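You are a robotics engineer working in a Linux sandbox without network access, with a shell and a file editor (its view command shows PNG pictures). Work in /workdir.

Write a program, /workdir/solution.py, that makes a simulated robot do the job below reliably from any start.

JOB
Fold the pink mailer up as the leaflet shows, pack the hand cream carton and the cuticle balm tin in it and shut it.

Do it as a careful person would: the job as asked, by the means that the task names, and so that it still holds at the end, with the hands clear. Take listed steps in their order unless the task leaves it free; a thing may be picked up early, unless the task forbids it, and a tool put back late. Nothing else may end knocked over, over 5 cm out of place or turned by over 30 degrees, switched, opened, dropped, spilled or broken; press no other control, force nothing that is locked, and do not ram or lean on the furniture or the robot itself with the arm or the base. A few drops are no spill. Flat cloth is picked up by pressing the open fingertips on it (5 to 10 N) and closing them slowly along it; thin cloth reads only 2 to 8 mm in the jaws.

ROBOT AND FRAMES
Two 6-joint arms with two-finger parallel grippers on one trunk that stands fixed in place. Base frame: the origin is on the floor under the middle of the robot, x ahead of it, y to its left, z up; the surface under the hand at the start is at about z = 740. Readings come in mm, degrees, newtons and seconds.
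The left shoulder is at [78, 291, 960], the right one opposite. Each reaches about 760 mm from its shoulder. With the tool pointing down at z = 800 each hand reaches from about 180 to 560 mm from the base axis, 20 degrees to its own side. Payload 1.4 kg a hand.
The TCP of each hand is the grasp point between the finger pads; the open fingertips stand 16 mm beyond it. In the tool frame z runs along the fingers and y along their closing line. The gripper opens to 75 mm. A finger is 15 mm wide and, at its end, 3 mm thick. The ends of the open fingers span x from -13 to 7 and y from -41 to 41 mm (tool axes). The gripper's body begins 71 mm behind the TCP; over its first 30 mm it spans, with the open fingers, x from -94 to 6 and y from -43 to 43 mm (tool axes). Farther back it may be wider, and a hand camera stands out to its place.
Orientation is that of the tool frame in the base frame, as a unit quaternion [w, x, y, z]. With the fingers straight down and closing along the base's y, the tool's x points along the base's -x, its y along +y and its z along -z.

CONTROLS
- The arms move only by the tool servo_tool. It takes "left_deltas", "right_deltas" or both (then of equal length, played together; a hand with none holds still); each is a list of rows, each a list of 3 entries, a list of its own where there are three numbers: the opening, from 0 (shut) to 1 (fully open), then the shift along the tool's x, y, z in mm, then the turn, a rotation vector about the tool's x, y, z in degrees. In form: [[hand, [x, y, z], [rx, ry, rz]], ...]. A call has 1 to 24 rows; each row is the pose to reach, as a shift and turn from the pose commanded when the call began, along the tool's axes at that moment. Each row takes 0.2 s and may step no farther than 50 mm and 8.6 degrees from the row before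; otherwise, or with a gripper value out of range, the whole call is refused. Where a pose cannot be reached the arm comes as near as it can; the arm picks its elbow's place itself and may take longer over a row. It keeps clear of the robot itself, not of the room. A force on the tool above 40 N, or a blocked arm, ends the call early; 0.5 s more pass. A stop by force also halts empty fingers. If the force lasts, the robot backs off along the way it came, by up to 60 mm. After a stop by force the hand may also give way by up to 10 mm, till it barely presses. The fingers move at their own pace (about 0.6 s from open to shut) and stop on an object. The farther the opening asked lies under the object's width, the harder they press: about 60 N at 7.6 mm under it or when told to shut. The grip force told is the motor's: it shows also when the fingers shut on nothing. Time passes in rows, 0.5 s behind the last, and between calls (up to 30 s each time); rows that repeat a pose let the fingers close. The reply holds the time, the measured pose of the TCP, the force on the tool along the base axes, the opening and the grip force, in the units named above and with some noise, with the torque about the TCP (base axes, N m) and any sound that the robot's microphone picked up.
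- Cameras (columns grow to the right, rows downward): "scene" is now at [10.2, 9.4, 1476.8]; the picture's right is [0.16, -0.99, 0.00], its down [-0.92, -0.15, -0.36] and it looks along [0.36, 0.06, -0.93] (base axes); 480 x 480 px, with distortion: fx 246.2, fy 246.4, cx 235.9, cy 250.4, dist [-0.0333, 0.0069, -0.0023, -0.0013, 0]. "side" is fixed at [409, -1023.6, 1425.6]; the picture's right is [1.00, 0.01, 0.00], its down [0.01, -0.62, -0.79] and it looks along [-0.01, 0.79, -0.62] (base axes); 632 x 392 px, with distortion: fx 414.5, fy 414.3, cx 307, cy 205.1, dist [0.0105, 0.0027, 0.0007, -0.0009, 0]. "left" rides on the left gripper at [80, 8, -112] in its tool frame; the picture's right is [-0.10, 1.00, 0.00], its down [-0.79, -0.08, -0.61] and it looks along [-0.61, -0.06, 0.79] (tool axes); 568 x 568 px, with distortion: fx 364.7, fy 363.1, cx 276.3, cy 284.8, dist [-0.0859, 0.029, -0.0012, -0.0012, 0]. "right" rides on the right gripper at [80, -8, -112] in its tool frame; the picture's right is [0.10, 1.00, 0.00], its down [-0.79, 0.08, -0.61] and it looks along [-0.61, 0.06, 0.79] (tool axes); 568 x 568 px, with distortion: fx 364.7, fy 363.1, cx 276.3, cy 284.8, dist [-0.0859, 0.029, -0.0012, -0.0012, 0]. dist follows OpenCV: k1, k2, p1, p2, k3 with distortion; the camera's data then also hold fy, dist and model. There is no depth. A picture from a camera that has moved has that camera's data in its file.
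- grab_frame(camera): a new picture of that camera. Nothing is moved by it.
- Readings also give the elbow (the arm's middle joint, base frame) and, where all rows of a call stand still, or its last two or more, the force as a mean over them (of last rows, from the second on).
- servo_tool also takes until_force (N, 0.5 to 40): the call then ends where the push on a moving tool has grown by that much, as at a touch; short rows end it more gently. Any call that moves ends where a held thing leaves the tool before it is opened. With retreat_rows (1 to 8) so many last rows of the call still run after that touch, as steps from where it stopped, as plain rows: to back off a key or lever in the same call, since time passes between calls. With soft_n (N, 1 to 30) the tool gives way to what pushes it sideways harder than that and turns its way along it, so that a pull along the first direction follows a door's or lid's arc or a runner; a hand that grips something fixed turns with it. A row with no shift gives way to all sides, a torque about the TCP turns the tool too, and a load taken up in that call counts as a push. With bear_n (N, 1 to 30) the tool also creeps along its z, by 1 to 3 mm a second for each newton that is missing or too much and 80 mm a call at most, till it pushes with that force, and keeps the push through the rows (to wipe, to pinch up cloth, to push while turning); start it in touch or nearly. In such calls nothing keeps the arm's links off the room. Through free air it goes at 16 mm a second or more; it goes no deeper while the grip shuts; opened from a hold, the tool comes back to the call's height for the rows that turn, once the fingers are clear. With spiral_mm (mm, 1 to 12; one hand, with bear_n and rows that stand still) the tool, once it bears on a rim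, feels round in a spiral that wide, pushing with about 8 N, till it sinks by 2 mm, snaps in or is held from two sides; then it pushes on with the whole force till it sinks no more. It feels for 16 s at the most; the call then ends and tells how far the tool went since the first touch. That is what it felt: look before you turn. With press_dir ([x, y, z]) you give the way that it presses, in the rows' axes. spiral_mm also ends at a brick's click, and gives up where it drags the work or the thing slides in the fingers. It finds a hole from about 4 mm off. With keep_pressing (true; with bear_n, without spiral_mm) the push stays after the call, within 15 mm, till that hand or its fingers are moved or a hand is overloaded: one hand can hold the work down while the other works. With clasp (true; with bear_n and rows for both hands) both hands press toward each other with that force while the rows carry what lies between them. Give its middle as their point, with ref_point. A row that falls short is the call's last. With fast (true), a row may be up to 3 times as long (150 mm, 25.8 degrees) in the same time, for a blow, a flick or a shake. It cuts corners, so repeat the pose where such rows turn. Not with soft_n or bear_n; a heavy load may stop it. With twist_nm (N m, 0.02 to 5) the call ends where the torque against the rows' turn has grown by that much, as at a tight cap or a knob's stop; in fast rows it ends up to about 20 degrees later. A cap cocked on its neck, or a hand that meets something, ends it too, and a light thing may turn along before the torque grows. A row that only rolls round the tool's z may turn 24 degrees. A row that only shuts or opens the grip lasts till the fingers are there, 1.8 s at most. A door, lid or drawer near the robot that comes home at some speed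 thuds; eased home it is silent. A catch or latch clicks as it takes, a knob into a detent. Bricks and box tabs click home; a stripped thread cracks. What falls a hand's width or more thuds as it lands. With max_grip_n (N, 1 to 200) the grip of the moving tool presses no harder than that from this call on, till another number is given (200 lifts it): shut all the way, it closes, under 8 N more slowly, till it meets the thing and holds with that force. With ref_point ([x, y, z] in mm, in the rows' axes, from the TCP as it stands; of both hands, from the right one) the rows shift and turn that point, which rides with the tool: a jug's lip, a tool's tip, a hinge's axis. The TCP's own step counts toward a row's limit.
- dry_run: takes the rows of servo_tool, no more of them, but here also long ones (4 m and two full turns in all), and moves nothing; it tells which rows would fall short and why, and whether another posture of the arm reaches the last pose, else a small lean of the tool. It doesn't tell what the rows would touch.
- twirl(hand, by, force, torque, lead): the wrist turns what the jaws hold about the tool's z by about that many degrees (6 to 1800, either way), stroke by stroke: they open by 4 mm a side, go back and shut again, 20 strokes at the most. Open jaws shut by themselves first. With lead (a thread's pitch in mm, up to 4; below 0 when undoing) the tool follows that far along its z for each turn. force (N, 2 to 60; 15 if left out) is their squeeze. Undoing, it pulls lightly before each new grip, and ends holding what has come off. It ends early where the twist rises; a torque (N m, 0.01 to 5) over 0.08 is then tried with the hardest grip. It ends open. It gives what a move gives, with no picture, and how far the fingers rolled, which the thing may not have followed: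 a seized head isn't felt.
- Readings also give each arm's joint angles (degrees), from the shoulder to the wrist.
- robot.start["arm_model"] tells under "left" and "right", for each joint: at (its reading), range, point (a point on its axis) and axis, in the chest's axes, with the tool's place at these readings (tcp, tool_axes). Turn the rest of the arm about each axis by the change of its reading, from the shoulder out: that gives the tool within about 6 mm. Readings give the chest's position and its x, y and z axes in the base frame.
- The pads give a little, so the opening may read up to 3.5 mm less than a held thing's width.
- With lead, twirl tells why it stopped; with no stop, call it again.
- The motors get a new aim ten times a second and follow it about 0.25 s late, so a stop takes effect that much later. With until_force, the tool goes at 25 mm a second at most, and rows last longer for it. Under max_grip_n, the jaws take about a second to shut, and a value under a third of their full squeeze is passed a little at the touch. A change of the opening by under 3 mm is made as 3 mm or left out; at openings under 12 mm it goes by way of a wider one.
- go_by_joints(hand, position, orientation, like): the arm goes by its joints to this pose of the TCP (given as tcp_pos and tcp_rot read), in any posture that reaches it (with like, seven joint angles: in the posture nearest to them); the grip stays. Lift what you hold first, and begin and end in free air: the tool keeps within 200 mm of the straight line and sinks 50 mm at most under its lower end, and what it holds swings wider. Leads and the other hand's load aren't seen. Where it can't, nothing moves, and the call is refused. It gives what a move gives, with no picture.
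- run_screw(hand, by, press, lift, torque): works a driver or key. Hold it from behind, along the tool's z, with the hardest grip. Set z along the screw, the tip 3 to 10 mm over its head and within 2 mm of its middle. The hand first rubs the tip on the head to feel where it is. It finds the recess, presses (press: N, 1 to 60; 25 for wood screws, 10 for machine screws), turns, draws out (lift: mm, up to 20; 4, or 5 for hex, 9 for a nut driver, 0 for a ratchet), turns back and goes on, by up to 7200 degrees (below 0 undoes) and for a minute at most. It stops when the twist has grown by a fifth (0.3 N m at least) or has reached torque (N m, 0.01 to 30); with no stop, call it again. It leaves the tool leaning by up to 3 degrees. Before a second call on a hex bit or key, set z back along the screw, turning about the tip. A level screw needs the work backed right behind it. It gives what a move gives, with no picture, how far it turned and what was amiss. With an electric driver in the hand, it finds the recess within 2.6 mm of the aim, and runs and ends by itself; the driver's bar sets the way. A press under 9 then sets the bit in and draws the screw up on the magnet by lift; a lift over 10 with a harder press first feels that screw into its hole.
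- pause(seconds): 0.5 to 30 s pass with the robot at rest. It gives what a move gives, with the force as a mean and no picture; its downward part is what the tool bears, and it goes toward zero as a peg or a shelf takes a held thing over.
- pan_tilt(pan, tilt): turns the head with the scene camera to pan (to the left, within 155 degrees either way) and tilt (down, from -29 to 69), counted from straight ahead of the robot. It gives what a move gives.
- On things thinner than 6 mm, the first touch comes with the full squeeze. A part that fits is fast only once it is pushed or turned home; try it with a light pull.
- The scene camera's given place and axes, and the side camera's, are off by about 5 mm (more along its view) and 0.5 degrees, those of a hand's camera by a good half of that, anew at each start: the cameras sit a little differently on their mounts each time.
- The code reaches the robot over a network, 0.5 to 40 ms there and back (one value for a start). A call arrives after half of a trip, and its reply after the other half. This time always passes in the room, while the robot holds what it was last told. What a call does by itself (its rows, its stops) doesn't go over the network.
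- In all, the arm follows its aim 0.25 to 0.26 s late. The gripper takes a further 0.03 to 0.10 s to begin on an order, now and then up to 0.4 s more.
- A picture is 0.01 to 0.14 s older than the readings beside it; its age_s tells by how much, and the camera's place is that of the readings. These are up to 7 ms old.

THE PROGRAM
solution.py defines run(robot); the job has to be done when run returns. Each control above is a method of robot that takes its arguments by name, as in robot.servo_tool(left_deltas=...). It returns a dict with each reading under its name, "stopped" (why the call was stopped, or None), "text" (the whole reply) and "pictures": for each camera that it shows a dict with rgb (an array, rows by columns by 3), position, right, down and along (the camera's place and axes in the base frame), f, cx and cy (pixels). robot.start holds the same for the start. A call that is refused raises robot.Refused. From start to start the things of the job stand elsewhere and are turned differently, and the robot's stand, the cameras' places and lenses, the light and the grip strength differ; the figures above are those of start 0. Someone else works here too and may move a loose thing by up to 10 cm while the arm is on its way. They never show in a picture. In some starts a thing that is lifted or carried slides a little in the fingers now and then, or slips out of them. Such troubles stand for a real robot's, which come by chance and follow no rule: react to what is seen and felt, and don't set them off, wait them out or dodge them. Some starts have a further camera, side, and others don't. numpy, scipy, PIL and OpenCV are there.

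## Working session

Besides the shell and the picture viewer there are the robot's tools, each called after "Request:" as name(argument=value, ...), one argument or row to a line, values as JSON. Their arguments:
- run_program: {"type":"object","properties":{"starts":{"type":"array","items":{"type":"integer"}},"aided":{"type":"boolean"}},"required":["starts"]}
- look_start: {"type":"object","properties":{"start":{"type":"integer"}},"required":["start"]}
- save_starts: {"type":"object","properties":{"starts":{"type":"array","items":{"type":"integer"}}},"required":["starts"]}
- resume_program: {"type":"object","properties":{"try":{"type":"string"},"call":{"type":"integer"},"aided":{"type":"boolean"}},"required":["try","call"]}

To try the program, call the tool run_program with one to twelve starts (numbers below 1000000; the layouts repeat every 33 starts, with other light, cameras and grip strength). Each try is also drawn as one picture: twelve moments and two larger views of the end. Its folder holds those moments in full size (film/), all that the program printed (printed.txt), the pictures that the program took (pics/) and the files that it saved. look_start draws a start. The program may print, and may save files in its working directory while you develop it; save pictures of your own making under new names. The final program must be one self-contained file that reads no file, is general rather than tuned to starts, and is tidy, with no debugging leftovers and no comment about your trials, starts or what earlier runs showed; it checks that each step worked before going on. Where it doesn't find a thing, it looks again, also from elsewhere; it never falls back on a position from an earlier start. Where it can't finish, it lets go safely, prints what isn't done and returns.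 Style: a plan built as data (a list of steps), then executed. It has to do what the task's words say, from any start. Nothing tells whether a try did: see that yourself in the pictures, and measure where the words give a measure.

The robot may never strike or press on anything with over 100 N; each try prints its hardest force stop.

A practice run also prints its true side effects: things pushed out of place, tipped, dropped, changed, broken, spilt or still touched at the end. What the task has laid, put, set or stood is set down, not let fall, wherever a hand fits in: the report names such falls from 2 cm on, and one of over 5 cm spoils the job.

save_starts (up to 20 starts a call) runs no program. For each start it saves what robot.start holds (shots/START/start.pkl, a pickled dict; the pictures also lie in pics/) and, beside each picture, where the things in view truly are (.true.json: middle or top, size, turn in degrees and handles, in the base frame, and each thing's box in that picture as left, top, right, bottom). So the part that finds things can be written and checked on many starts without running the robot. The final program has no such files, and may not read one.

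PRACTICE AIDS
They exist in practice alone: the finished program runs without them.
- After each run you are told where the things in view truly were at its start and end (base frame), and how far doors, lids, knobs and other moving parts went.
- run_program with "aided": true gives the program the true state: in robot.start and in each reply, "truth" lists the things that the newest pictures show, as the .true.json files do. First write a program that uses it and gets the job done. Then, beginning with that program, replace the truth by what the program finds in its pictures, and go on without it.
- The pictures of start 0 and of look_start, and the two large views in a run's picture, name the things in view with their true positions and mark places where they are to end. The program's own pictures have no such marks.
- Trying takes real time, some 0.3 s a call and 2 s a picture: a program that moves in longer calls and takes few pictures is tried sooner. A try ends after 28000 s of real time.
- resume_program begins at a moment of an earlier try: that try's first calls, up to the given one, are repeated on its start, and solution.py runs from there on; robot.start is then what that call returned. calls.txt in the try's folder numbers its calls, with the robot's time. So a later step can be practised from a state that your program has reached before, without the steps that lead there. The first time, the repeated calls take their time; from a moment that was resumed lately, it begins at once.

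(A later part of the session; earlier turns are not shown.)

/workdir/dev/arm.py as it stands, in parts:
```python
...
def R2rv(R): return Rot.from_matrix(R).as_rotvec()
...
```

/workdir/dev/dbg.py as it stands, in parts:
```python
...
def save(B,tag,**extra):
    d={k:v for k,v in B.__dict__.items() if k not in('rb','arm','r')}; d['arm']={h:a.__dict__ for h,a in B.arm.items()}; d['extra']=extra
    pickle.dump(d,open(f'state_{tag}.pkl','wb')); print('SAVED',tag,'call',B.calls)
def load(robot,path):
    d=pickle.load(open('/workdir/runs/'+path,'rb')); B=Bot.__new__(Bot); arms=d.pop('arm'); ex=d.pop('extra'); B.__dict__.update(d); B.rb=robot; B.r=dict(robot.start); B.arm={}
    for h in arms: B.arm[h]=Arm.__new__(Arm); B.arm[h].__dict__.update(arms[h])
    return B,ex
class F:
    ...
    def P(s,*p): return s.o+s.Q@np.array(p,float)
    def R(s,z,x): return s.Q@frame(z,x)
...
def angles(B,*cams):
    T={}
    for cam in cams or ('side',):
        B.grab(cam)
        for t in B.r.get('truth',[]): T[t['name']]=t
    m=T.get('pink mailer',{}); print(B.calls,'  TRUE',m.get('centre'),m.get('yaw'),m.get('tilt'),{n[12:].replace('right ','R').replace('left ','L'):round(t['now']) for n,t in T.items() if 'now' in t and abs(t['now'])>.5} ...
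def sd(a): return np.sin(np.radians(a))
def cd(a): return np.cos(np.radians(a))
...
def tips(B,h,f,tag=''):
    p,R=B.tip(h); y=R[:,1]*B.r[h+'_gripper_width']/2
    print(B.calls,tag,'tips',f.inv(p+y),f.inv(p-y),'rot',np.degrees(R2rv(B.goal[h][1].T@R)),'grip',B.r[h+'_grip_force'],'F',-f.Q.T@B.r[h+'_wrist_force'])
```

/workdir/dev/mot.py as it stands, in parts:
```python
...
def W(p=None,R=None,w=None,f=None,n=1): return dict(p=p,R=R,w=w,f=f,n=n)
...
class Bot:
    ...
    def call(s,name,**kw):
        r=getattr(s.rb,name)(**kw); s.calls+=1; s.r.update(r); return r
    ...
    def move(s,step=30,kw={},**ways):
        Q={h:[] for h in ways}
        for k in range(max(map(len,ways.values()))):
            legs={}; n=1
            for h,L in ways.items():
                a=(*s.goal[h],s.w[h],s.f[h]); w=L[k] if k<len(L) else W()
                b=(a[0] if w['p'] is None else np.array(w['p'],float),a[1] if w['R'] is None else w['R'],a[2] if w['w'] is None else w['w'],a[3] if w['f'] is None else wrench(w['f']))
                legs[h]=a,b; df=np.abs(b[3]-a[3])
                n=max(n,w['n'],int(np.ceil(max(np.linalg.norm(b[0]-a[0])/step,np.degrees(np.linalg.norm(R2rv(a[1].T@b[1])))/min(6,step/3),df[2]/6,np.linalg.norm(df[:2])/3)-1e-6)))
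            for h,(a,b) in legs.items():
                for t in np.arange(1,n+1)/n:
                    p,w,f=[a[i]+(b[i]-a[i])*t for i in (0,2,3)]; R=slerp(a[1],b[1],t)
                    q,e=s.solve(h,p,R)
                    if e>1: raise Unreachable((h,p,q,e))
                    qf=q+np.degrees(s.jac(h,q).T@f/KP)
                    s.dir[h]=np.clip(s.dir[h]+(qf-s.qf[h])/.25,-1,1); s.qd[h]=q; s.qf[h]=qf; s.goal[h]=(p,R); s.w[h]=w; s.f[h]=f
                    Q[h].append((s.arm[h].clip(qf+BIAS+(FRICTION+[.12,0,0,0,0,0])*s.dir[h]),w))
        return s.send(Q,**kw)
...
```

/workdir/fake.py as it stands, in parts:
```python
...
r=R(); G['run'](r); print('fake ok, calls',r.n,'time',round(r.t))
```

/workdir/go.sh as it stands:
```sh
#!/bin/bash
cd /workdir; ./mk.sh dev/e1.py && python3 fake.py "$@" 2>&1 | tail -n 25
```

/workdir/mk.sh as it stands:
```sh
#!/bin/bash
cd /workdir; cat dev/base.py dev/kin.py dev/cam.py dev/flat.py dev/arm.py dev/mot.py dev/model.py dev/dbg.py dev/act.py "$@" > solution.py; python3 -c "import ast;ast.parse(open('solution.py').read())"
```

Request:
resume_program(
  try="runs/027_start32",
  call=63,
  aided=true,
)

```text
start 32: the program crashed; ended at 174 s after 23 calls; force stops 0; side effects: ac box is still touched; picture: runs/028_start32/film.png
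truly, at the start (base frame, mm): pink mailer middle [424.0, -33.0, 741.0], turned -81.0 degrees; hand cream carton middle [510.0, 248.0, 750.0], turned -178.0 degrees; pink mailer inside top [427.0, -32.0, 743.0], turned -81.0 degrees; cuticle balm tin middle [546.0, -325.0, 749.0], turned -139.0 degrees; pink mailer left inner wall middle [393.0, 159.0, 741.0], turned to 0.0 degrees (shut 90.0, open 0.0); pink mailer right inner wall middle [454.0, -224.0, 741.0], turned to 0.0 degrees (shut 90.0, open 0.0); pink mailer left wall top middle [399.0, 125.0, 741.0], turned to 0.0 degrees (shut 90.0, open 0.0); pink mailer right wall top middle [448.0, -191.0, 741.0], turned to 0.0 degrees (shut 90.0, open 0.0); pink mailer right front ear middle [356.0, -160.0, 741.0], turned to -0.0 degrees (shut 90.0, open 0.0)
truly, at the end (base frame, mm): pink mailer middle [348.0, 60.0, 741.0], turned -177.0 degrees; hand cream carton middle [510.0, 248.0, 750.0], turned -178.0 degrees; pink mailer inside top [348.0, 56.0, 743.0], turned -177.0 degrees; cuticle balm tin middle [546.0, -325.0, 749.0], turned -139.0 degrees; pink mailer front wall middle [345.0, 113.0, 773.0], turned to 96.0 degrees (shut 90.0, open 0.0); pink mailer back wall middle [352.0, -28.0, 742.0], turned to 0.3 degrees (shut 90.0, open 0.0); pink mailer left back ear middle [467.0, -21.0, 742.0], turned to 0.2 degrees (shut 90.0, open 0.0); pink mailer right front ear middle [236.0, 125.0, 773.0], turned to -43.3 degrees (shut 90.0, open 0.0); pink mailer left outer wall middle [473.0, 66.0, 742.0], turned to 0.5 degrees (shut 90.0, open 0.0); pink mailer left wall top middle [508.0, 68.0, 742.0], turned to 0.1 degrees (shut 90.0, open 0.0); pink mailer left front ear middle [453.0, 136.0, 773.0], turned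 to -43.3 degrees (shut 90.0, open 0.0); pink mailer lid middle [357.0, -114.0, 742.0], turned to -0.4 degrees (shut 90.0, open 0.0); pink mailer left lid wing middle [462.0, -109.0, 742.0], turned to 0.4 degrees (shut 90.0, open 0.0); pink mailer right outer wall middle [223.0, 54.0, 742.0], turned to 0.7 degrees (shut 90.0, open 0.0); pink mailer left inner wall middle [542.0, 70.0, 742.0], turned to 0.0 degrees (shut 90.0, open 0.0); pink mailer right wall top middle [188.0, 52.0, 742.0], turned to -0.1 degrees (shut 90.0, open 0.0)
truly, parts that move: pink mailer left inner wall turns from 90 (shut) to 0 (open) degrees: 0 at the start, 0 to 0 on the way, 0 at the end; pink mailer right inner wall turns from 90 (shut) to 0 (open) degrees: 0 at the start, 0 to 0 on the way, 0 at the end; pink mailer left wall top turns from 90 (shut) to 0 (open) degrees: 0 at the start, 0 to 0.1 on the way, 0.1 at the end; pink mailer right wall top turns from 90 (shut) to 0 (open) degrees: 0 at the start, -0.1 to 0.2 on the way, -0.1 at the end; pink mailer right front ear turns from 90 (shut) to 0 (open) degrees: -0 at the start, -75.8 to 0.1 on the way, -43.3 at the end; pink mailer front wall turns from 90 (shut) to 0 (open) degrees: 60.5 at the start, 42.8 to 160.3 on the way, 96 at the end; pink mailer back wall turns from 90 (shut) to 0 (open) degrees: 0 at the start, 0 to 0.4 on the way, 0.3 at the end; pink mailer left back ear turns from 90 (shut) to 0 (open) degrees: 0.2 at the start, 0.2 to 0.2 on the way, 0.2 at the end
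65   TRUE [348.0, 63.0, 741.0] -179.0 0 {'front wall': 60}
66 125 tips [ 37.5 -32.3  37.3] [37.4 -3.8 65.4] rot [-0.4  0.2  0. ] grip 0.0 F [-0.8  3.4 -4.2]
67   TRUE [348.0, 63.0, 741.0] -179.0 0 {'front wall': 125}
70   TRUE [348.0, 63.0, 741.0] -179.0 0 {'front wall': 74}
71 150 tips [ 37.8 -23.2  28.6] [36.7  4.7 56.7] rot [-0.   0.3 -1.6] grip 0.1 F [ -3.4   9.6 -14.6]
72   TRUE [348.0, 63.0, 741.0] -179.0 0 {'front wall': 141, 'Rfront ear': -10, 'Lfront ear': -10}
74   TRUE [348.0, 63.0, 741.0] -179.0 0 {'front wall': 75}
75 175 tips [ 37.5 -16.4  23.3] [35.4 10.2 52. ] rot [ 1.9  0.8 -3.3] grip 0.0 F [ -2.5  14.6 -25.6]
76   TRUE [348.0, 60.0, 741.0] -178.0 0 {'front wall': 149, 'Rfront ear': -30, 'Router wall': 1, 'Lfront ear': -30, 'lid': -1}
78   TRUE [348.0, 60.0, 741.0] -178.0 0 {'front wall': 75, 'Rfront ear': -16, 'Lfront ear': -16, 'Router wall': 1}
79 175 tips [ 38.2 -17.8  20.1] [36.7  9.3 48.4] rot [ 1.1  0.6 -2.3] grip 0.1 F [ -2.1  14.6 -23.5]
80   TRUE [348.0, 60.0, 741.0] -177.0 0 {'front wall': 152, 'Rfront ear': -43, 'Router wall': 1, 'Lfront ear': -43}
83   TRUE [348.0, 60.0, 741.0] -177.0 0 {'front wall': 96, 'Rfront ear': -43, 'Lfront ear': -43, 'Router wall': 1}
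85   TRUE [348.0, 60.0, 741.0] -177.0 0 {'front wall': 96, 'Rfront ear': -43, 'Lfront ear': -43, 'Router wall': 1}
Traceback (most recent call last):
  File "solution.py", line 405, in run
    B.move(left=[W(f.P(35,-130,50)),W(f.P(35,-130,120))],right=[W(f=[0,0,0]),W(f.P(-35,80,120))]); angles(B,'side')
    ~~~~~~^^^^^^^^^^^^^^^^^^^^^^^^^^^^^^^^^^^^^^^^^^^^^^^^^^^^^^^^^^^^^^^^^^^^^^^^^^^^^^^^^^^^^^^
  File "solution.py", line 206, in move
    return s.send(Q,**kw)
           ~~~~~~^^^^^^^^
  File "solution.py", line 216, in send
    r=s.call('servo_tool',**args,**kw)
  File "solution.py", line 169, in call
    r=getattr(s.rb,name)(**kw); s.calls+=1; s.r.update(r); return r
Refused: row 1 steps farther than a row can; nothing moved
```

```bash
cd /workdir
python3 - <<'E'
s=open('dev/mot.py').read()
s=s.replace("max(np.linalg.norm(b[0]-a[0])/step,np.degrees(np.linalg.norm(R2rv(a[1].T@b[1])))/min(6,step/3),df[2]/6,np.linalg.norm(df[:2])/3)","max(np.linalg.norm(b[0]-a[0])/step,np.degrees(np.linalg.norm(R2rv(a[1].T@b[1])))/min(6,step/3))+np.linalg.norm(df[:3]/[4,4,7])")
open('dev/mot.py','w').write(s)
E
cat > dev/e1.py <<'E'
def run(robot):
    B,ex=load(robot,'027_start32/state_b.pkl'); bp=ex['bp']; f=F(bp); h='left'
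    Rw=f.R([-.1,sd(40),-cd(40)],[1,0,0]); y=Rw[:,1]*np.sign(Rw[2,1])
    def A(t,r=45,w=0,fo=0):
        return W(f.P(35,-56.5-r*cd(t)-4*sd(t),1.5+r*sd(t)-4*cd(t))+y*w/2,Rw,w,f.Q@[0,fo*sd(t),fo*cd(t)])
    B.move(left=[A(30,90),A(30)],right=[W(f.P(-55,35,6)),W(f.P(-55,35,3),f=[0,0,-12])]); angles(B,'side')
    for t,hold in ((130,0),(130,3),(130,6),(130,12),(130,24),(130,30)):
        B.move(left=[A(a,fo=0 if a<70 else 5) for a in np.linspace(55,t,6)],step=20); t0=B.r['t']; angles(B,'side')
        if hold: B.call('pause',seconds=hold)
        print('held',B.r['t']-t0)
        B.move(left=[A(a) for a in np.linspace(t-15,30,5)],step=20); angles(B,'side')
    B.call('pause',seconds=30); angles(B,'side')
    B.move(left=[W(f.P(35,-130,50)),W(f.P(35,-130,120))],right=[W(f=[0,0,0]),W(f.P(-35,80,120))]); angles(B,'left','right','scene','side')
    save(B,'b',bp=bp)
E
./go.sh 32 027_start32/state_b.pkl
```

```text
held 0.0
held 0.0
held 0.0
held 0.0
held 0.0
held 0.0
   ## step 97 right 0 52.92070513562474 7.969162253896066
SAVED b call 98
fake ok, calls 98 time 25
```

Request:
resume_program(
  try="runs/027_start32",
  call=63,
  aided=true,
)

```text
start 32: the program crashed; ended at 224 s after 34 calls; force stops 0; side effects: ac box is still touched; picture: runs/029_start32/film.png
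truly, at the start (base frame, mm): pink mailer middle [424.0, -33.0, 741.0], turned -81.0 degrees; hand cream carton middle [510.0, 248.0, 750.0], turned -178.0 degrees; pink mailer inside top [427.0, -32.0, 743.0], turned -81.0 degrees; cuticle balm tin middle [546.0, -325.0, 749.0], turned -139.0 degrees; pink mailer left inner wall middle [393.0, 159.0, 741.0], turned to 0.0 degrees (shut 90.0, open 0.0); pink mailer right inner wall middle [454.0, -224.0, 741.0], turned to 0.0 degrees (shut 90.0, open 0.0); pink mailer left wall top middle [399.0, 125.0, 741.0], turned to 0.0 degrees (shut 90.0, open 0.0); pink mailer right wall top middle [448.0, -191.0, 741.0], turned to 0.0 degrees (shut 90.0, open 0.0); pink mailer right front ear middle [356.0, -160.0, 741.0], turned to -0.0 degrees (shut 90.0, open 0.0)
truly, at the end (base frame, mm): pink mailer middle [348.0, 63.0, 741.0], turned -178.0 degrees; hand cream carton middle [510.0, 248.0, 750.0], turned -178.0 degrees; pink mailer inside top [348.0, 59.0, 743.0], turned -178.0 degrees; cuticle balm tin middle [546.0, -325.0, 749.0], turned -139.0 degrees; pink mailer front wall middle [346.0, 127.0, 772.0], turned to 77.1 degrees (shut 90.0, open 0.0); pink mailer back wall middle [350.0, -25.0, 742.0], turned to 0.0 degrees (shut 90.0, open 0.0); pink mailer left back ear middle [465.0, -20.0, 742.0], turned to 0.2 degrees (shut 90.0, open 0.0); pink mailer right front ear middle [231.0, 123.0, 771.0], turned to 0.1 degrees (shut 90.0, open 0.0); pink mailer left outer wall middle [473.0, 67.0, 742.0], turned to 0.0 degrees (shut 90.0, open 0.0); pink mailer left wall top middle [508.0, 68.0, 742.0], turned to -0.0 degrees (shut 90.0, open 0.0); pink mailer left front ear middle [461.0, 130.0, 771.0], turned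 to 0.0 degrees (shut 90.0, open 0.0); pink mailer lid middle [353.0, -111.0, 742.0], turned to -0.0 degrees (shut 90.0, open 0.0); pink mailer left lid wing middle [458.0, -109.0, 742.0], turned to 0.1 degrees (shut 90.0, open 0.0); pink mailer right outer wall middle [223.0, 60.0, 742.0], turned to 0.2 degrees (shut 90.0, open 0.0); pink mailer left inner wall middle [542.0, 68.0, 742.0], turned to -0.0 degrees (shut 90.0, open 0.0); pink mailer right wall top middle [188.0, 59.0, 742.0], turned to 0.1 degrees (shut 90.0, open 0.0)
truly, parts that move: pink mailer left inner wall turns from 90 (shut) to 0 (open) degrees: 0 at the start, 0 to 0 on the way, -0 at the end; pink mailer right inner wall turns from 90 (shut) to 0 (open) degrees: 0 at the start, 0 to 0 on the way, 0 at the end; pink mailer left wall top turns from 90 (shut) to 0 (open) degrees: 0 at the start, 0 to 0 on the way, -0 at the end; pink mailer right wall top turns from 90 (shut) to 0 (open) degrees: 0 at the start, 0 to 0.2 on the way, 0.1 at the end; pink mailer right front ear turns from 90 (shut) to 0 (open) degrees: -0 at the start, -0 to 0.1 on the way, 0.1 at the end; pink mailer front wall turns from 90 (shut) to 0 (open) degrees: 60.4 at the start, 60.4 to 130.1 on the way, 77.1 at the end; pink mailer back wall turns from 90 (shut) to 0 (open) degrees: 0 at the start, 0 to 0.1 on the way, 0 at the end; pink mailer left back ear turns from 90 (shut) to 0 (open) degrees: 0.2 at the start, 0.2 to 0.2 on the way, 0.2 at the end
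65   TRUE [348.0, 63.0, 741.0] -179.0 0 {'front wall': 60}
67   TRUE [348.0, 63.0, 741.0] -179.0 0 {'front wall': 128}
held 0.0
69   TRUE [348.0, 63.0, 741.0] -179.0 0 {'front wall': 65}
71   TRUE [348.0, 63.0, 741.0] -179.0 0 {'front wall': 129}
held 3.5
74   TRUE [348.0, 63.0, 741.0] -179.0 0 {'front wall': 73}
76   TRUE [348.0, 63.0, 741.0] -179.0 0 {'front wall': 128}
held 6.6000000000000085
79   TRUE [348.0, 63.0, 741.0] -179.0 0 {'front wall': 76}
81   TRUE [348.0, 63.0, 741.0] -179.0 0 {'front wall': 129}
held 12.599999999999994
84   TRUE [348.0, 63.0, 741.0] -179.0 0 {'front wall': 77}
86   TRUE [348.0, 63.0, 741.0] -179.0 0 {'front wall': 129}
held 24.5
89   TRUE [348.0, 63.0, 741.0] -179.0 0 {'front wall': 77}
91   TRUE [348.0, 63.0, 741.0] -179.0 0 {'front wall': 129}
held 30.599999999999994
94   TRUE [348.0, 63.0, 741.0] -178.0 0 {'front wall': 77}
96   TRUE [348.0, 63.0, 741.0] -178.0 0 {'front wall': 77}
Traceback (most recent call last):
  File "solution.py", line 406, in run
    B.move(left=[W(f.P(35,-130,50)),W(f.P(35,-130,120))],right=[W(f=[0,0,0]),W(f.P(-35,80,120))]); angles(B,'left','right','scene','side')
    ~~~~~~^^^^^^^^^^^^^^^^^^^^^^^^^^^^^^^^^^^^^^^^^^^^^^^^^^^^^^^^^^^^^^^^^^^^^^^^^^^^^^^^^^^^^^^
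  File "solution.py", line 206, in move
    return s.send(Q,**kw)
           ~~~~~~^^^^^^^^
  File "solution.py", line 216, in send
    r=s.call('servo_tool',**args,**kw)
  File "solution.py", line 169, in call
    r=getattr(s.rb,name)(**kw); s.calls+=1; s.r.update(r); return r
Refused: row 1 steps farther than a row can; nothing moved
```

```bash
cd /workdir
python3 - <<'E'
s=open('dev/mot.py').read()
s=s.replace("np.linalg.norm(df[:3]/[4,4,7])","np.linalg.norm(df[:3]/[3.5,3.5,6])").replace("max(np.linalg.norm(b[0]-a[0])/step,","max(np.linalg.norm(b[0]-a[0])/step,")
open('dev/mot.py','w').write(s)
E
cat > dev/e1.py <<'E'
def run(robot):
    B,ex=load(robot,'027_start32/state_b.pkl'); bp=ex['bp']; f=F(bp); h='left'
    Rw=f.R([-.1,sd(40),-cd(40)],[1,0,0]); Rv=f.R([-.1,0,-1],[1,0,0])
    def A(t,r=45,fo=0,R=Rw,o=4):
        return W(f.P(35,-56.5-r*cd(t)-o*sd(t),1.5+r*sd(t)-o*cd(t)),R,0,f.Q@[0,fo*sd(t),fo*cd(t)])
    B.move(left=[A(30,90),A(30)],right=[W(f.P(-55,40,6)),W(f.P(-55,40,3),f=[0,0,-12])])
    B.move(left=[A(a,fo=0 if a<70 else 5) for a in np.linspace(55,138,6)]+[A(141,fo=9)],step=20); angles(B,'side'); tips(B,h,f)
    B.call('pause',seconds=8); angles(B,'side')
    B.move(left=[A(a) for a in np.linspace(125,50,4)],step=20); angles(B,'side')
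    for t in (45,15):
        B.move(left=[W(f.P(35,-90,90),Rv),A(120,80,R=Rv),A(120,50,R=Rv)]+[A(a,50,-4,Rv,-4) for a in np.linspace(90,t,4)],step=20); angles(B,'side'); B.call('pause',seconds=8)
        B.move(left=[A(a,50,0,Rv,-4) for a in np.linspace(t+15,120,4)]+[A(120,80,R=Rv)],step=20); angles(B,'side')
E
./go.sh 32 027_start32/state_b.pkl
```

```text
fake ok, calls 80 time 19
```

```bash
cd /workdir; ls; ls dev; cat dev/e1.py
```

```text
dev
fake.py
go.sh
mk.sh
mont.py
ov.py
ov0.png
ov1.png
ov2.png
pics
runs
shots
solution.py
start0
v.png
act.py
arm.py
avg.png
avg2.png
base.py
cal1.pkl
cal18.pkl
cal32.pkl
cam.py
dbg.py
e1.py
flat.py
kin.py
model.py
mot.py
mot0.py
mot1.py
pnp.pkl
t1.py
t2.py
t3.py
t4.py
t5.py
t6.py
t7.py
util.py
def run(robot):
    B,ex=load(robot,'027_start32/state_b.pkl'); bp=ex['bp']; f=F(bp); h='left'
    Rw=f.R([-.1,sd(40),-cd(40)],[1,0,0]); Rv=f.R([-.1,0,-1],[1,0,0])
    def A(t,r=45,fo=0,R=Rw,o=4):
        return W(f.P(35,-56.5-r*cd(t)-o*sd(t),1.5+r*sd(t)-o*cd(t)),R,0,f.Q@[0,fo*sd(t),fo*cd(t)])
    B.move(left=[A(30,90),A(30)],right=[W(f.P(-55,40,6)),W(f.P(-55,40,3),f=[0,0,-12])])
    B.move(left=[A(a,fo=0 if a<70 else 5) for a in np.linspace(55,138,6)]+[A(141,fo=9)],step=20); angles(B,'side'); tips(B,h,f)
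    B.call('pause',seconds=8); angles(B,'side')
    B.move(left=[A(a) for a in np.linspace(125,50,4)],step=20); angles(B,'side')
    for t in (45,15):
        B.move(left=[W(f.P(35,-90,90),Rv),A(120,80,R=Rv),A(120,50,R=Rv)]+[A(a,50,-4,Rv,-4) for a in np.linspace(90,t,4)],step=20); angles(B,'side'); B.call('pause',seconds=8)
        B.move(left=[A(a,50,0,Rv,-4) for a in np.linspace(t+15,120,4)]+[A(120,80,R=Rv)],step=20); angles(B,'side')
```

Request:
resume_program(
  try="runs/027_start32",
  call=63,
  aided=true,
)

```text
start 32: the program ran to its end; ended at 136 s after 17 calls; force stops 0; side effects: ac box is still touched; picture: runs/030_start32/film.png
truly, at the start (base frame, mm): pink mailer middle [424.0, -33.0, 741.0], turned -81.0 degrees; hand cream carton middle [510.0, 248.0, 750.0], turned -178.0 degrees; pink mailer inside top [427.0, -32.0, 743.0], turned -81.0 degrees; cuticle balm tin middle [546.0, -325.0, 749.0], turned -139.0 degrees; pink mailer left inner wall middle [393.0, 159.0, 741.0], turned to 0.0 degrees (shut 90.0, open 0.0); pink mailer right inner wall middle [454.0, -224.0, 741.0], turned to 0.0 degrees (shut 90.0, open 0.0); pink mailer left wall top middle [399.0, 125.0, 741.0], turned to 0.0 degrees (shut 90.0, open 0.0); pink mailer right wall top middle [448.0, -191.0, 741.0], turned to 0.0 degrees (shut 90.0, open 0.0); pink mailer right front ear middle [356.0, -160.0, 741.0], turned to -0.0 degrees (shut 90.0, open 0.0)
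truly, at the end (base frame, mm): pink mailer middle [348.0, 63.0, 741.0], turned -179.0 degrees; hand cream carton middle [510.0, 248.0, 750.0], turned -178.0 degrees; pink mailer inside top [348.0, 59.0, 743.0], turned -179.0 degrees; cuticle balm tin middle [546.0, -325.0, 749.0], turned -139.0 degrees; pink mailer back wall middle [350.0, -25.0, 742.0], turned to 0.0 degrees (shut 90.0, open 0.0); pink mailer left back ear middle [465.0, -21.0, 742.0], turned to 0.2 degrees (shut 90.0, open 0.0); pink mailer left outer wall middle [473.0, 66.0, 742.0], turned to 0.0 degrees (shut 90.0, open 0.0); pink mailer front wall middle [346.0, 147.0, 757.0], turned to 30.3 degrees (shut 90.0, open 0.0); pink mailer left wall top middle [508.0, 67.0, 742.0], turned to -0.0 degrees (shut 90.0, open 0.0); pink mailer right front ear middle [231.0, 143.0, 756.0], turned to -0.9 degrees (shut 90.0, open 0.0); pink mailer right outer wall middle [223.0, 60.0, 742.0], turned to 0.0 degrees (shut 90.0, open 0.0); pink mailer lid middle [352.0, -111.0, 742.0], turned to -0.0 degrees (shut 90.0, open 0.0); pink mailer left lid wing middle [457.0, -109.0, 742.0], turned to 0.1 degrees (shut 90.0, open 0.0); pink mailer left front ear middle [461.0, 149.0, 756.0], turned to -0.8 degrees (shut 90.0, open 0.0); pink mailer right wall top middle [188.0, 60.0, 742.0], turned to 0.2 degrees (shut 90.0, open 0.0); pink mailer left inner wall middle [542.0, 68.0, 742.0], turned to -0.0 degrees (shut 90.0, open 0.0)
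truly, parts that move: pink mailer left inner wall turns from 90 (shut) to 0 (open) degrees: 0 at the start, 0 to 0 on the way, -0 at the end; pink mailer right inner wall turns from 90 (shut) to 0 (open) degrees: 0 at the start, 0 to 0 on the way, 0 at the end; pink mailer left wall top turns from 90 (shut) to 0 (open) degrees: 0 at the start, 0 to 0 on the way, -0 at the end; pink mailer right wall top turns from 90 (shut) to 0 (open) degrees: 0 at the start, 0 to 0.2 on the way, 0.2 at the end; pink mailer right front ear turns from 90 (shut) to 0 (open) degrees: -0 at the start, -6.9 to 0.1 on the way, -0.9 at the end; pink mailer front wall turns from 90 (shut) to 0 (open) degrees: 60.4 at the start, 10.3 to 138.3 on the way, 30.3 at the end; pink mailer back wall turns from 90 (shut) to 0 (open) degrees: 0 at the start, 0 to 0.1 on the way, 0 at the end; pink mailer left back ear turns from 90 (shut) to 0 (open) degrees: 0.2 at the start, 0.2 to 0.2 on the way, 0.2 at the end
66   TRUE [348.0, 63.0, 741.0] -179.0 0 {'front wall': 138, 'Rfront ear': -5, 'Lfront ear': -5}
66  tips [ 36.  -24.4  32.3] [ 36.  -24.4  32.3] rot [-0.2  0.2 -0.2] grip 43.0 F [-1.   5.6 -7.8]
68   TRUE [348.0, 63.0, 741.0] -179.0 0 {'front wall': 138, 'Rfront ear': -7, 'Lfront ear': -7}
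70   TRUE [348.0, 63.0, 741.0] -179.0 0 {'front wall': 82, 'Rfront ear': -1, 'Lfront ear': -1}
72   TRUE [348.0, 63.0, 741.0] -179.0 0 {'front wall': 36, 'Rfront ear': -1, 'Lfront ear': -1}
75   TRUE [348.0, 63.0, 741.0] -179.0 0 {'front wall': 56, 'Rfront ear': -1, 'Lfront ear': -1}
77   TRUE [348.0, 63.0, 741.0] -179.0 0 {'front wall': 11, 'Rfront ear': -1, 'Lfront ear': -1}
80   TRUE [348.0, 63.0, 741.0] -179.0 0 {'front wall': 30, 'Rfront ear': -1, 'Lfront ear': -1}
```

```bash
cd /workdir; wc -l dev/{base,kin,cam,flat,arm,mot,model,dbg,act}.py; cat dev/base.py dev/kin.py dev/cam.py dev/mot.py
```

```text
   17 dev/base.py
   27 dev/kin.py
   17 dev/cam.py
   38 dev/flat.py
   57 dev/arm.py
   77 dev/mot.py
   87 dev/model.py
   40 dev/dbg.py
   33 dev/act.py
  393 total
import numpy as np, cv2, pickle
from scipy.spatial.transform import Rotation as Rot
np.set_printoptions(precision=1,suppress=True,linewidth=160)
def unit(v):
    v=np.asarray(v,float); return v/np.linalg.norm(v)
def q2R(q): return Rot.from_quat([q[1],q[2],q[3],q[0]]).as_matrix()
def R2q(R):
    x,y,z,w=Rot.from_matrix(R).as_quat(); return [float(w),float(x),float(y),float(z)]
def frame(z,x):
    z=unit(z); x=np.asarray(x,float); x=unit(x-z*(x@z)); return np.c_[x,np.cross(z,x),z]
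def pose(r,h): return np.array(r[h+'_tcp_pos']),q2R(r[h+'_tcp_rot'])
CAM_ALONG=unit([-0.61,0,0.79]); CAM_DOWN=unit([-0.79,0,-0.61]); CAM_AT=np.array([80,0,-112.])
def cam_pose(at,look,down):
    """tool pose with the camera at `at` looking to `look`"""
    a=unit(np.array(look,float)-at)
    R=frame(a,down)@frame(CAM_ALONG,CAM_DOWN).T
    return np.array(at,float)-R@CAM_AT,R
JI=[0,1,3,4,5,6]
def rodr(a,t):
    K=np.array([[0,-a[2],a[1]],[a[2],0,-a[0]],[-a[1],a[0],0]]); return np.eye(3)+np.sin(t)*K+(1-np.cos(t))*K@K
class Kin:
    def __init__(s,start,h):
        m=start['arm_model'][h]; c=np.array(start['chest position']); A=np.array(start['chest axes']).T
        s.at=np.array(m['at'])[JI]; s.rng=np.array(m['range'])[JI]
        s.pt=np.array(m['point'])[JI]@A.T+c; s.ax=np.array([unit(a) for a in np.array(m['axis'])[JI]])@A.T
        s.tcp=A@np.array(m['tcp'])+c; u,_,v=np.linalg.svd(A@np.array(m['tool_axes']).T); s.R=u@v
    def fk(s,q,full=False):
        R=np.eye(3); t=np.zeros(3); P=[];X=[]
        for i in range(6):
            P.append(R@s.pt[i]+t); X.append(R@s.ax[i])
            Q=rodr(s.ax[i],np.radians(q[i]-s.at[i])); t=t+R@(s.pt[i]-Q@s.pt[i]); R=R@Q
        if full: return R@s.tcp+t,R@s.R,np.array(P),np.array(X)
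        return R@s.tcp+t,R@s.R
    def ik(s,p,R,q0,margin=0,it=40):
        q=np.array(q0,float)
        for _ in range(it):
            p1,R1,P,X=s.fk(q,True)
            e=np.r_[p-p1,150*Rot.from_matrix(R@R1.T).as_rotvec()]
            if np.linalg.norm(e)<0.05: break
            J=np.r_[np.cross(X,p1-P).T,150*X.T]
            d=np.degrees(np.linalg.solve(J.T@J+30*np.eye(6),J.T@e)); d*=min(1,25/np.abs(d).max())
            q=np.clip(q+d,s.rng[:,0]+margin,s.rng[:,1]-margin)
        return q,np.linalg.norm(e)
    def clip(s,q,margin=.5): return np.clip(q,s.rng[:,0]+margin,s.rng[:,1]-margin)
def cam_of(pic):
    u,_,v=np.linalg.svd(np.c_[pic['right'],pic['down'],pic['along']])
    return np.array(pic['position'],float),u@v
def project(pic,P,cam=None):
    c,R=cam or cam_of(pic)
    X=(np.asarray(P,float)-c)@R
    z=np.maximum(X[...,2],1e-3); x=X[...,0]/z; y=X[...,1]/z
    k1,k2,p1,p2,k3=pic.get('dist',[0]*5); r2=np.minimum(x*x+y*y,3.0); g=1+r2*(k1+r2*(k2+r2*k3))
    return np.stack([pic['cx']+pic['f']*(x*g+2*p1*x*y+p2*(r2+2*x*x)),pic['cy']+pic.get('fy',pic['f'])*(y*g+p1*(r2+2*y*y)+2*p2*x*y)],-1)
def rays(pic,px,cam=None):
    c,R=cam or cam_of(pic)
    Km=np.array([[pic['f'],0,pic['cx']],[0,pic.get('fy',pic['f']),pic['cy']],[0,0,1]])
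    n=cv2.undistortPoints(np.asarray(px,float).reshape(-1,1,2),Km,np.array(pic.get('dist',[0]*5),float)).reshape(-1,2)
    return np.c_[n,np.ones(len(n))]@R.T
def on_plane(pic,px,z,cam=None):
    c,R=cam or cam_of(pic); d=rays(pic,px,(c,R)); return c+d*((z-c[2])/d[:,2])[:,None]
def Rz(a): return rodr([0,0,1],np.radians(a))
HANDS=('left','right'); OTHER={'left':'right','right':'left'}
KP=np.array([80,80,80,10,10,10.])
class Unreachable(Exception): pass
def slerp(R0,R1,f): return R0@rv2R(f*R2rv(R0.T@R1))
def W(p=None,R=None,w=None,f=None,n=1): return dict(p=p,R=R,w=w,f=f,n=n)
def wrench(f): return np.r_[f,np.zeros(6-len(f))].astype(float)
class Bot:
    def __init__(s,robot):
        s.rb=robot; s.r=dict(robot.start); s.arm={h:Arm(robot.start,h) for h in HANDS}; s.calls=0
        s.cmd={h:pose(s.r,h) for h in HANDS}; s.w={h:min(75,s.r[h+'_gripper_width']) for h in HANDS}; s.f={h:np.zeros(6) for h in HANDS}
        s.qd={h:s.q(h) for h in HANDS}; s.qc=dict(s.qd); s.qf=dict(s.qd); s.dir={h:np.zeros(6) for h in HANDS}; s.goal={h:s.tip(h) for h in HANDS}
    def call(s,name,**kw):
        r=getattr(s.rb,name)(**kw); s.calls+=1; s.r.update(r); return r
    def q(s,h): return s.arm[h].joints(s.r)
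    def q7(s,h):
        q=s.q(h); return np.r_[q,np.clip((s.qc[h]-q)[0]/.15,-1,1)]
    def tip(s,h):
        q=s.q7(h); p,R=s.arm[h].true_fk(q[:6],lag=q[6]); return p+R@TIP,R
    def force(s,h):
        q=s.q(h); J=s.jac(h,q); return np.linalg.lstsq(J.T,KP*np.radians(s.qc[h]-q-BIAS),rcond=None)[0]
    def jac(s,h,q):
        p,R,P,X=s.arm[h].fk(q,True); return np.r_[np.cross(X,p+R@TIP-P).T/1000,X.T]
    def solve(s,h,p,R,q0=None):
        return s.arm[h].true_ik(np.asarray(p,float)-R@TIP,R,s.qd[h] if q0 is None else q0,1.5)
    def jump(s,h,p,R):
        q,e=s.solve(h,p,R)
        if e>1:
            q0=np.array([0,50,60,70,90,0.]); q,e=s.solve(h,p,R,q0)
        if e>1: raise Unreachable(('jump',h,p,q,e))
        c=s.arm[h].fk(q); like=np.zeros(7); like[JI]=q
        s.call('go_by_joints',hand=h,position=c[0].tolist(),orientation=R2q(c[1]),like=like.tolist())
        s.cmd[h]=c; s.qd[h]=s.qc[h]=s.qf[h]=q; s.dir[h]=np.zeros(6); s.goal[h]=(np.array(p,float),R); s.f[h]=np.zeros(6)
    def move(s,step=30,kw={},**ways):
        Q={h:[] for h in ways}
        for k in range(max(map(len,ways.values()))):
            legs={}; n=1
            for h,L in ways.items():
                a=(*s.goal[h],s.w[h],s.f[h]); w=L[k] if k<len(L) else W()
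                b=(a[0] if w['p'] is None else np.array(w['p'],float),a[1] if w['R'] is None else w['R'],a[2] if w['w'] is None else w['w'],a[3] if w['f'] is None else wrench(w['f']))
                legs[h]=a,b; df=np.abs(b[3]-a[3])
                n=max(n,w['n'],int(np.ceil(max(np.linalg.norm(b[0]-a[0])/step,np.degrees(np.linalg.norm(R2rv(a[1].T@b[1])))/min(6,step/3))+np.linalg.norm(df[:3]/[3.5,3.5,6])-1e-6)))
            for h,(a,b) in legs.items():
                for t in np.arange(1,n+1)/n:
                    p,w,f=[a[i]+(b[i]-a[i])*t for i in (0,2,3)]; R=slerp(a[1],b[1],t)
                    q,e=s.solve(h,p,R)
                    if e>1: raise Unreachable((h,p,q,e))
                    qf=q+np.degrees(s.jac(h,q).T@f/KP)
                    s.dir[h]=np.clip(s.dir[h]+(qf-s.qf[h])/.25,-1,1); s.qd[h]=q; s.qf[h]=qf; s.goal[h]=(p,R); s.w[h]=w; s.f[h]=f
                    Q[h].append((s.arm[h].clip(qf+BIAS+(FRICTION+[.12,0,0,0,0,0])*s.dir[h]),w))
        return s.send(Q,**kw)
    def send(s,Q,**kw):
        n=len(next(iter(Q.values())))
        for i in range(0,n,24):
            args={}
            for h in Q:
                p0,R0=s.cmd[h]; args[h+'_deltas']=[]
                for q,w in Q[h][i:i+24]:
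                    p,R=s.cmd[h]=s.arm[h].fk(q); s.qc[h]=q
                    args[h+'_deltas'].append([float(np.clip(w/75,0,1)),(R0.T@(p-p0)).tolist(),np.degrees(R2rv(R0.T@R)).tolist()])
            r=s.call('servo_tool',**args,**kw)
            odd=[l for l in r['text'].split('\n') if not l.startswith(('t:','left_','right_','chest','head','left joints','right joints','stops so'))]
            if odd or r['stopped']: print('  !!',s.calls,odd)
            if r['stopped']:
                for h in Q: s.cmd[h]=pose(s.r,h); s.qc[h]=s.qd[h]=s.qf[h]=s.q(h); s.goal[h]=s.tip(h); s.f[h]=np.zeros(6)
                return r['stopped']
    def settle(s,*hands,tol=1.2,tries=4):
        for _ in range(tries):
            Q={}
            for h in hands:
                if np.linalg.norm(s.tip(h)[0]-s.goal[h][0])<tol: continue
                q=s.q7(h); e=s.qd[h]-q[:6]; e[0]+=q[6]*s.arm[h].cal[12]; lag=s.qc[h]-q[:6]-BIAS
                new=np.where(e*lag>0,np.maximum(np.abs(lag),.7*FRICTION)*np.sign(e),.8*FRICTION*np.sign(e))+q[:6]+e+BIAS
                big=np.abs(e)>[.08,.1,.12,.2,.2,.4]
                s.dir[h]=np.where(big,np.sign(e),s.dir[h]); Q[h]=[(np.where(big,new,s.qc[h]),s.w[h])]
            if not Q: return
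            s.send(Q)
    def grab(s,cam): return s.call('grab_frame',camera=cam)['pictures'][cam]
```

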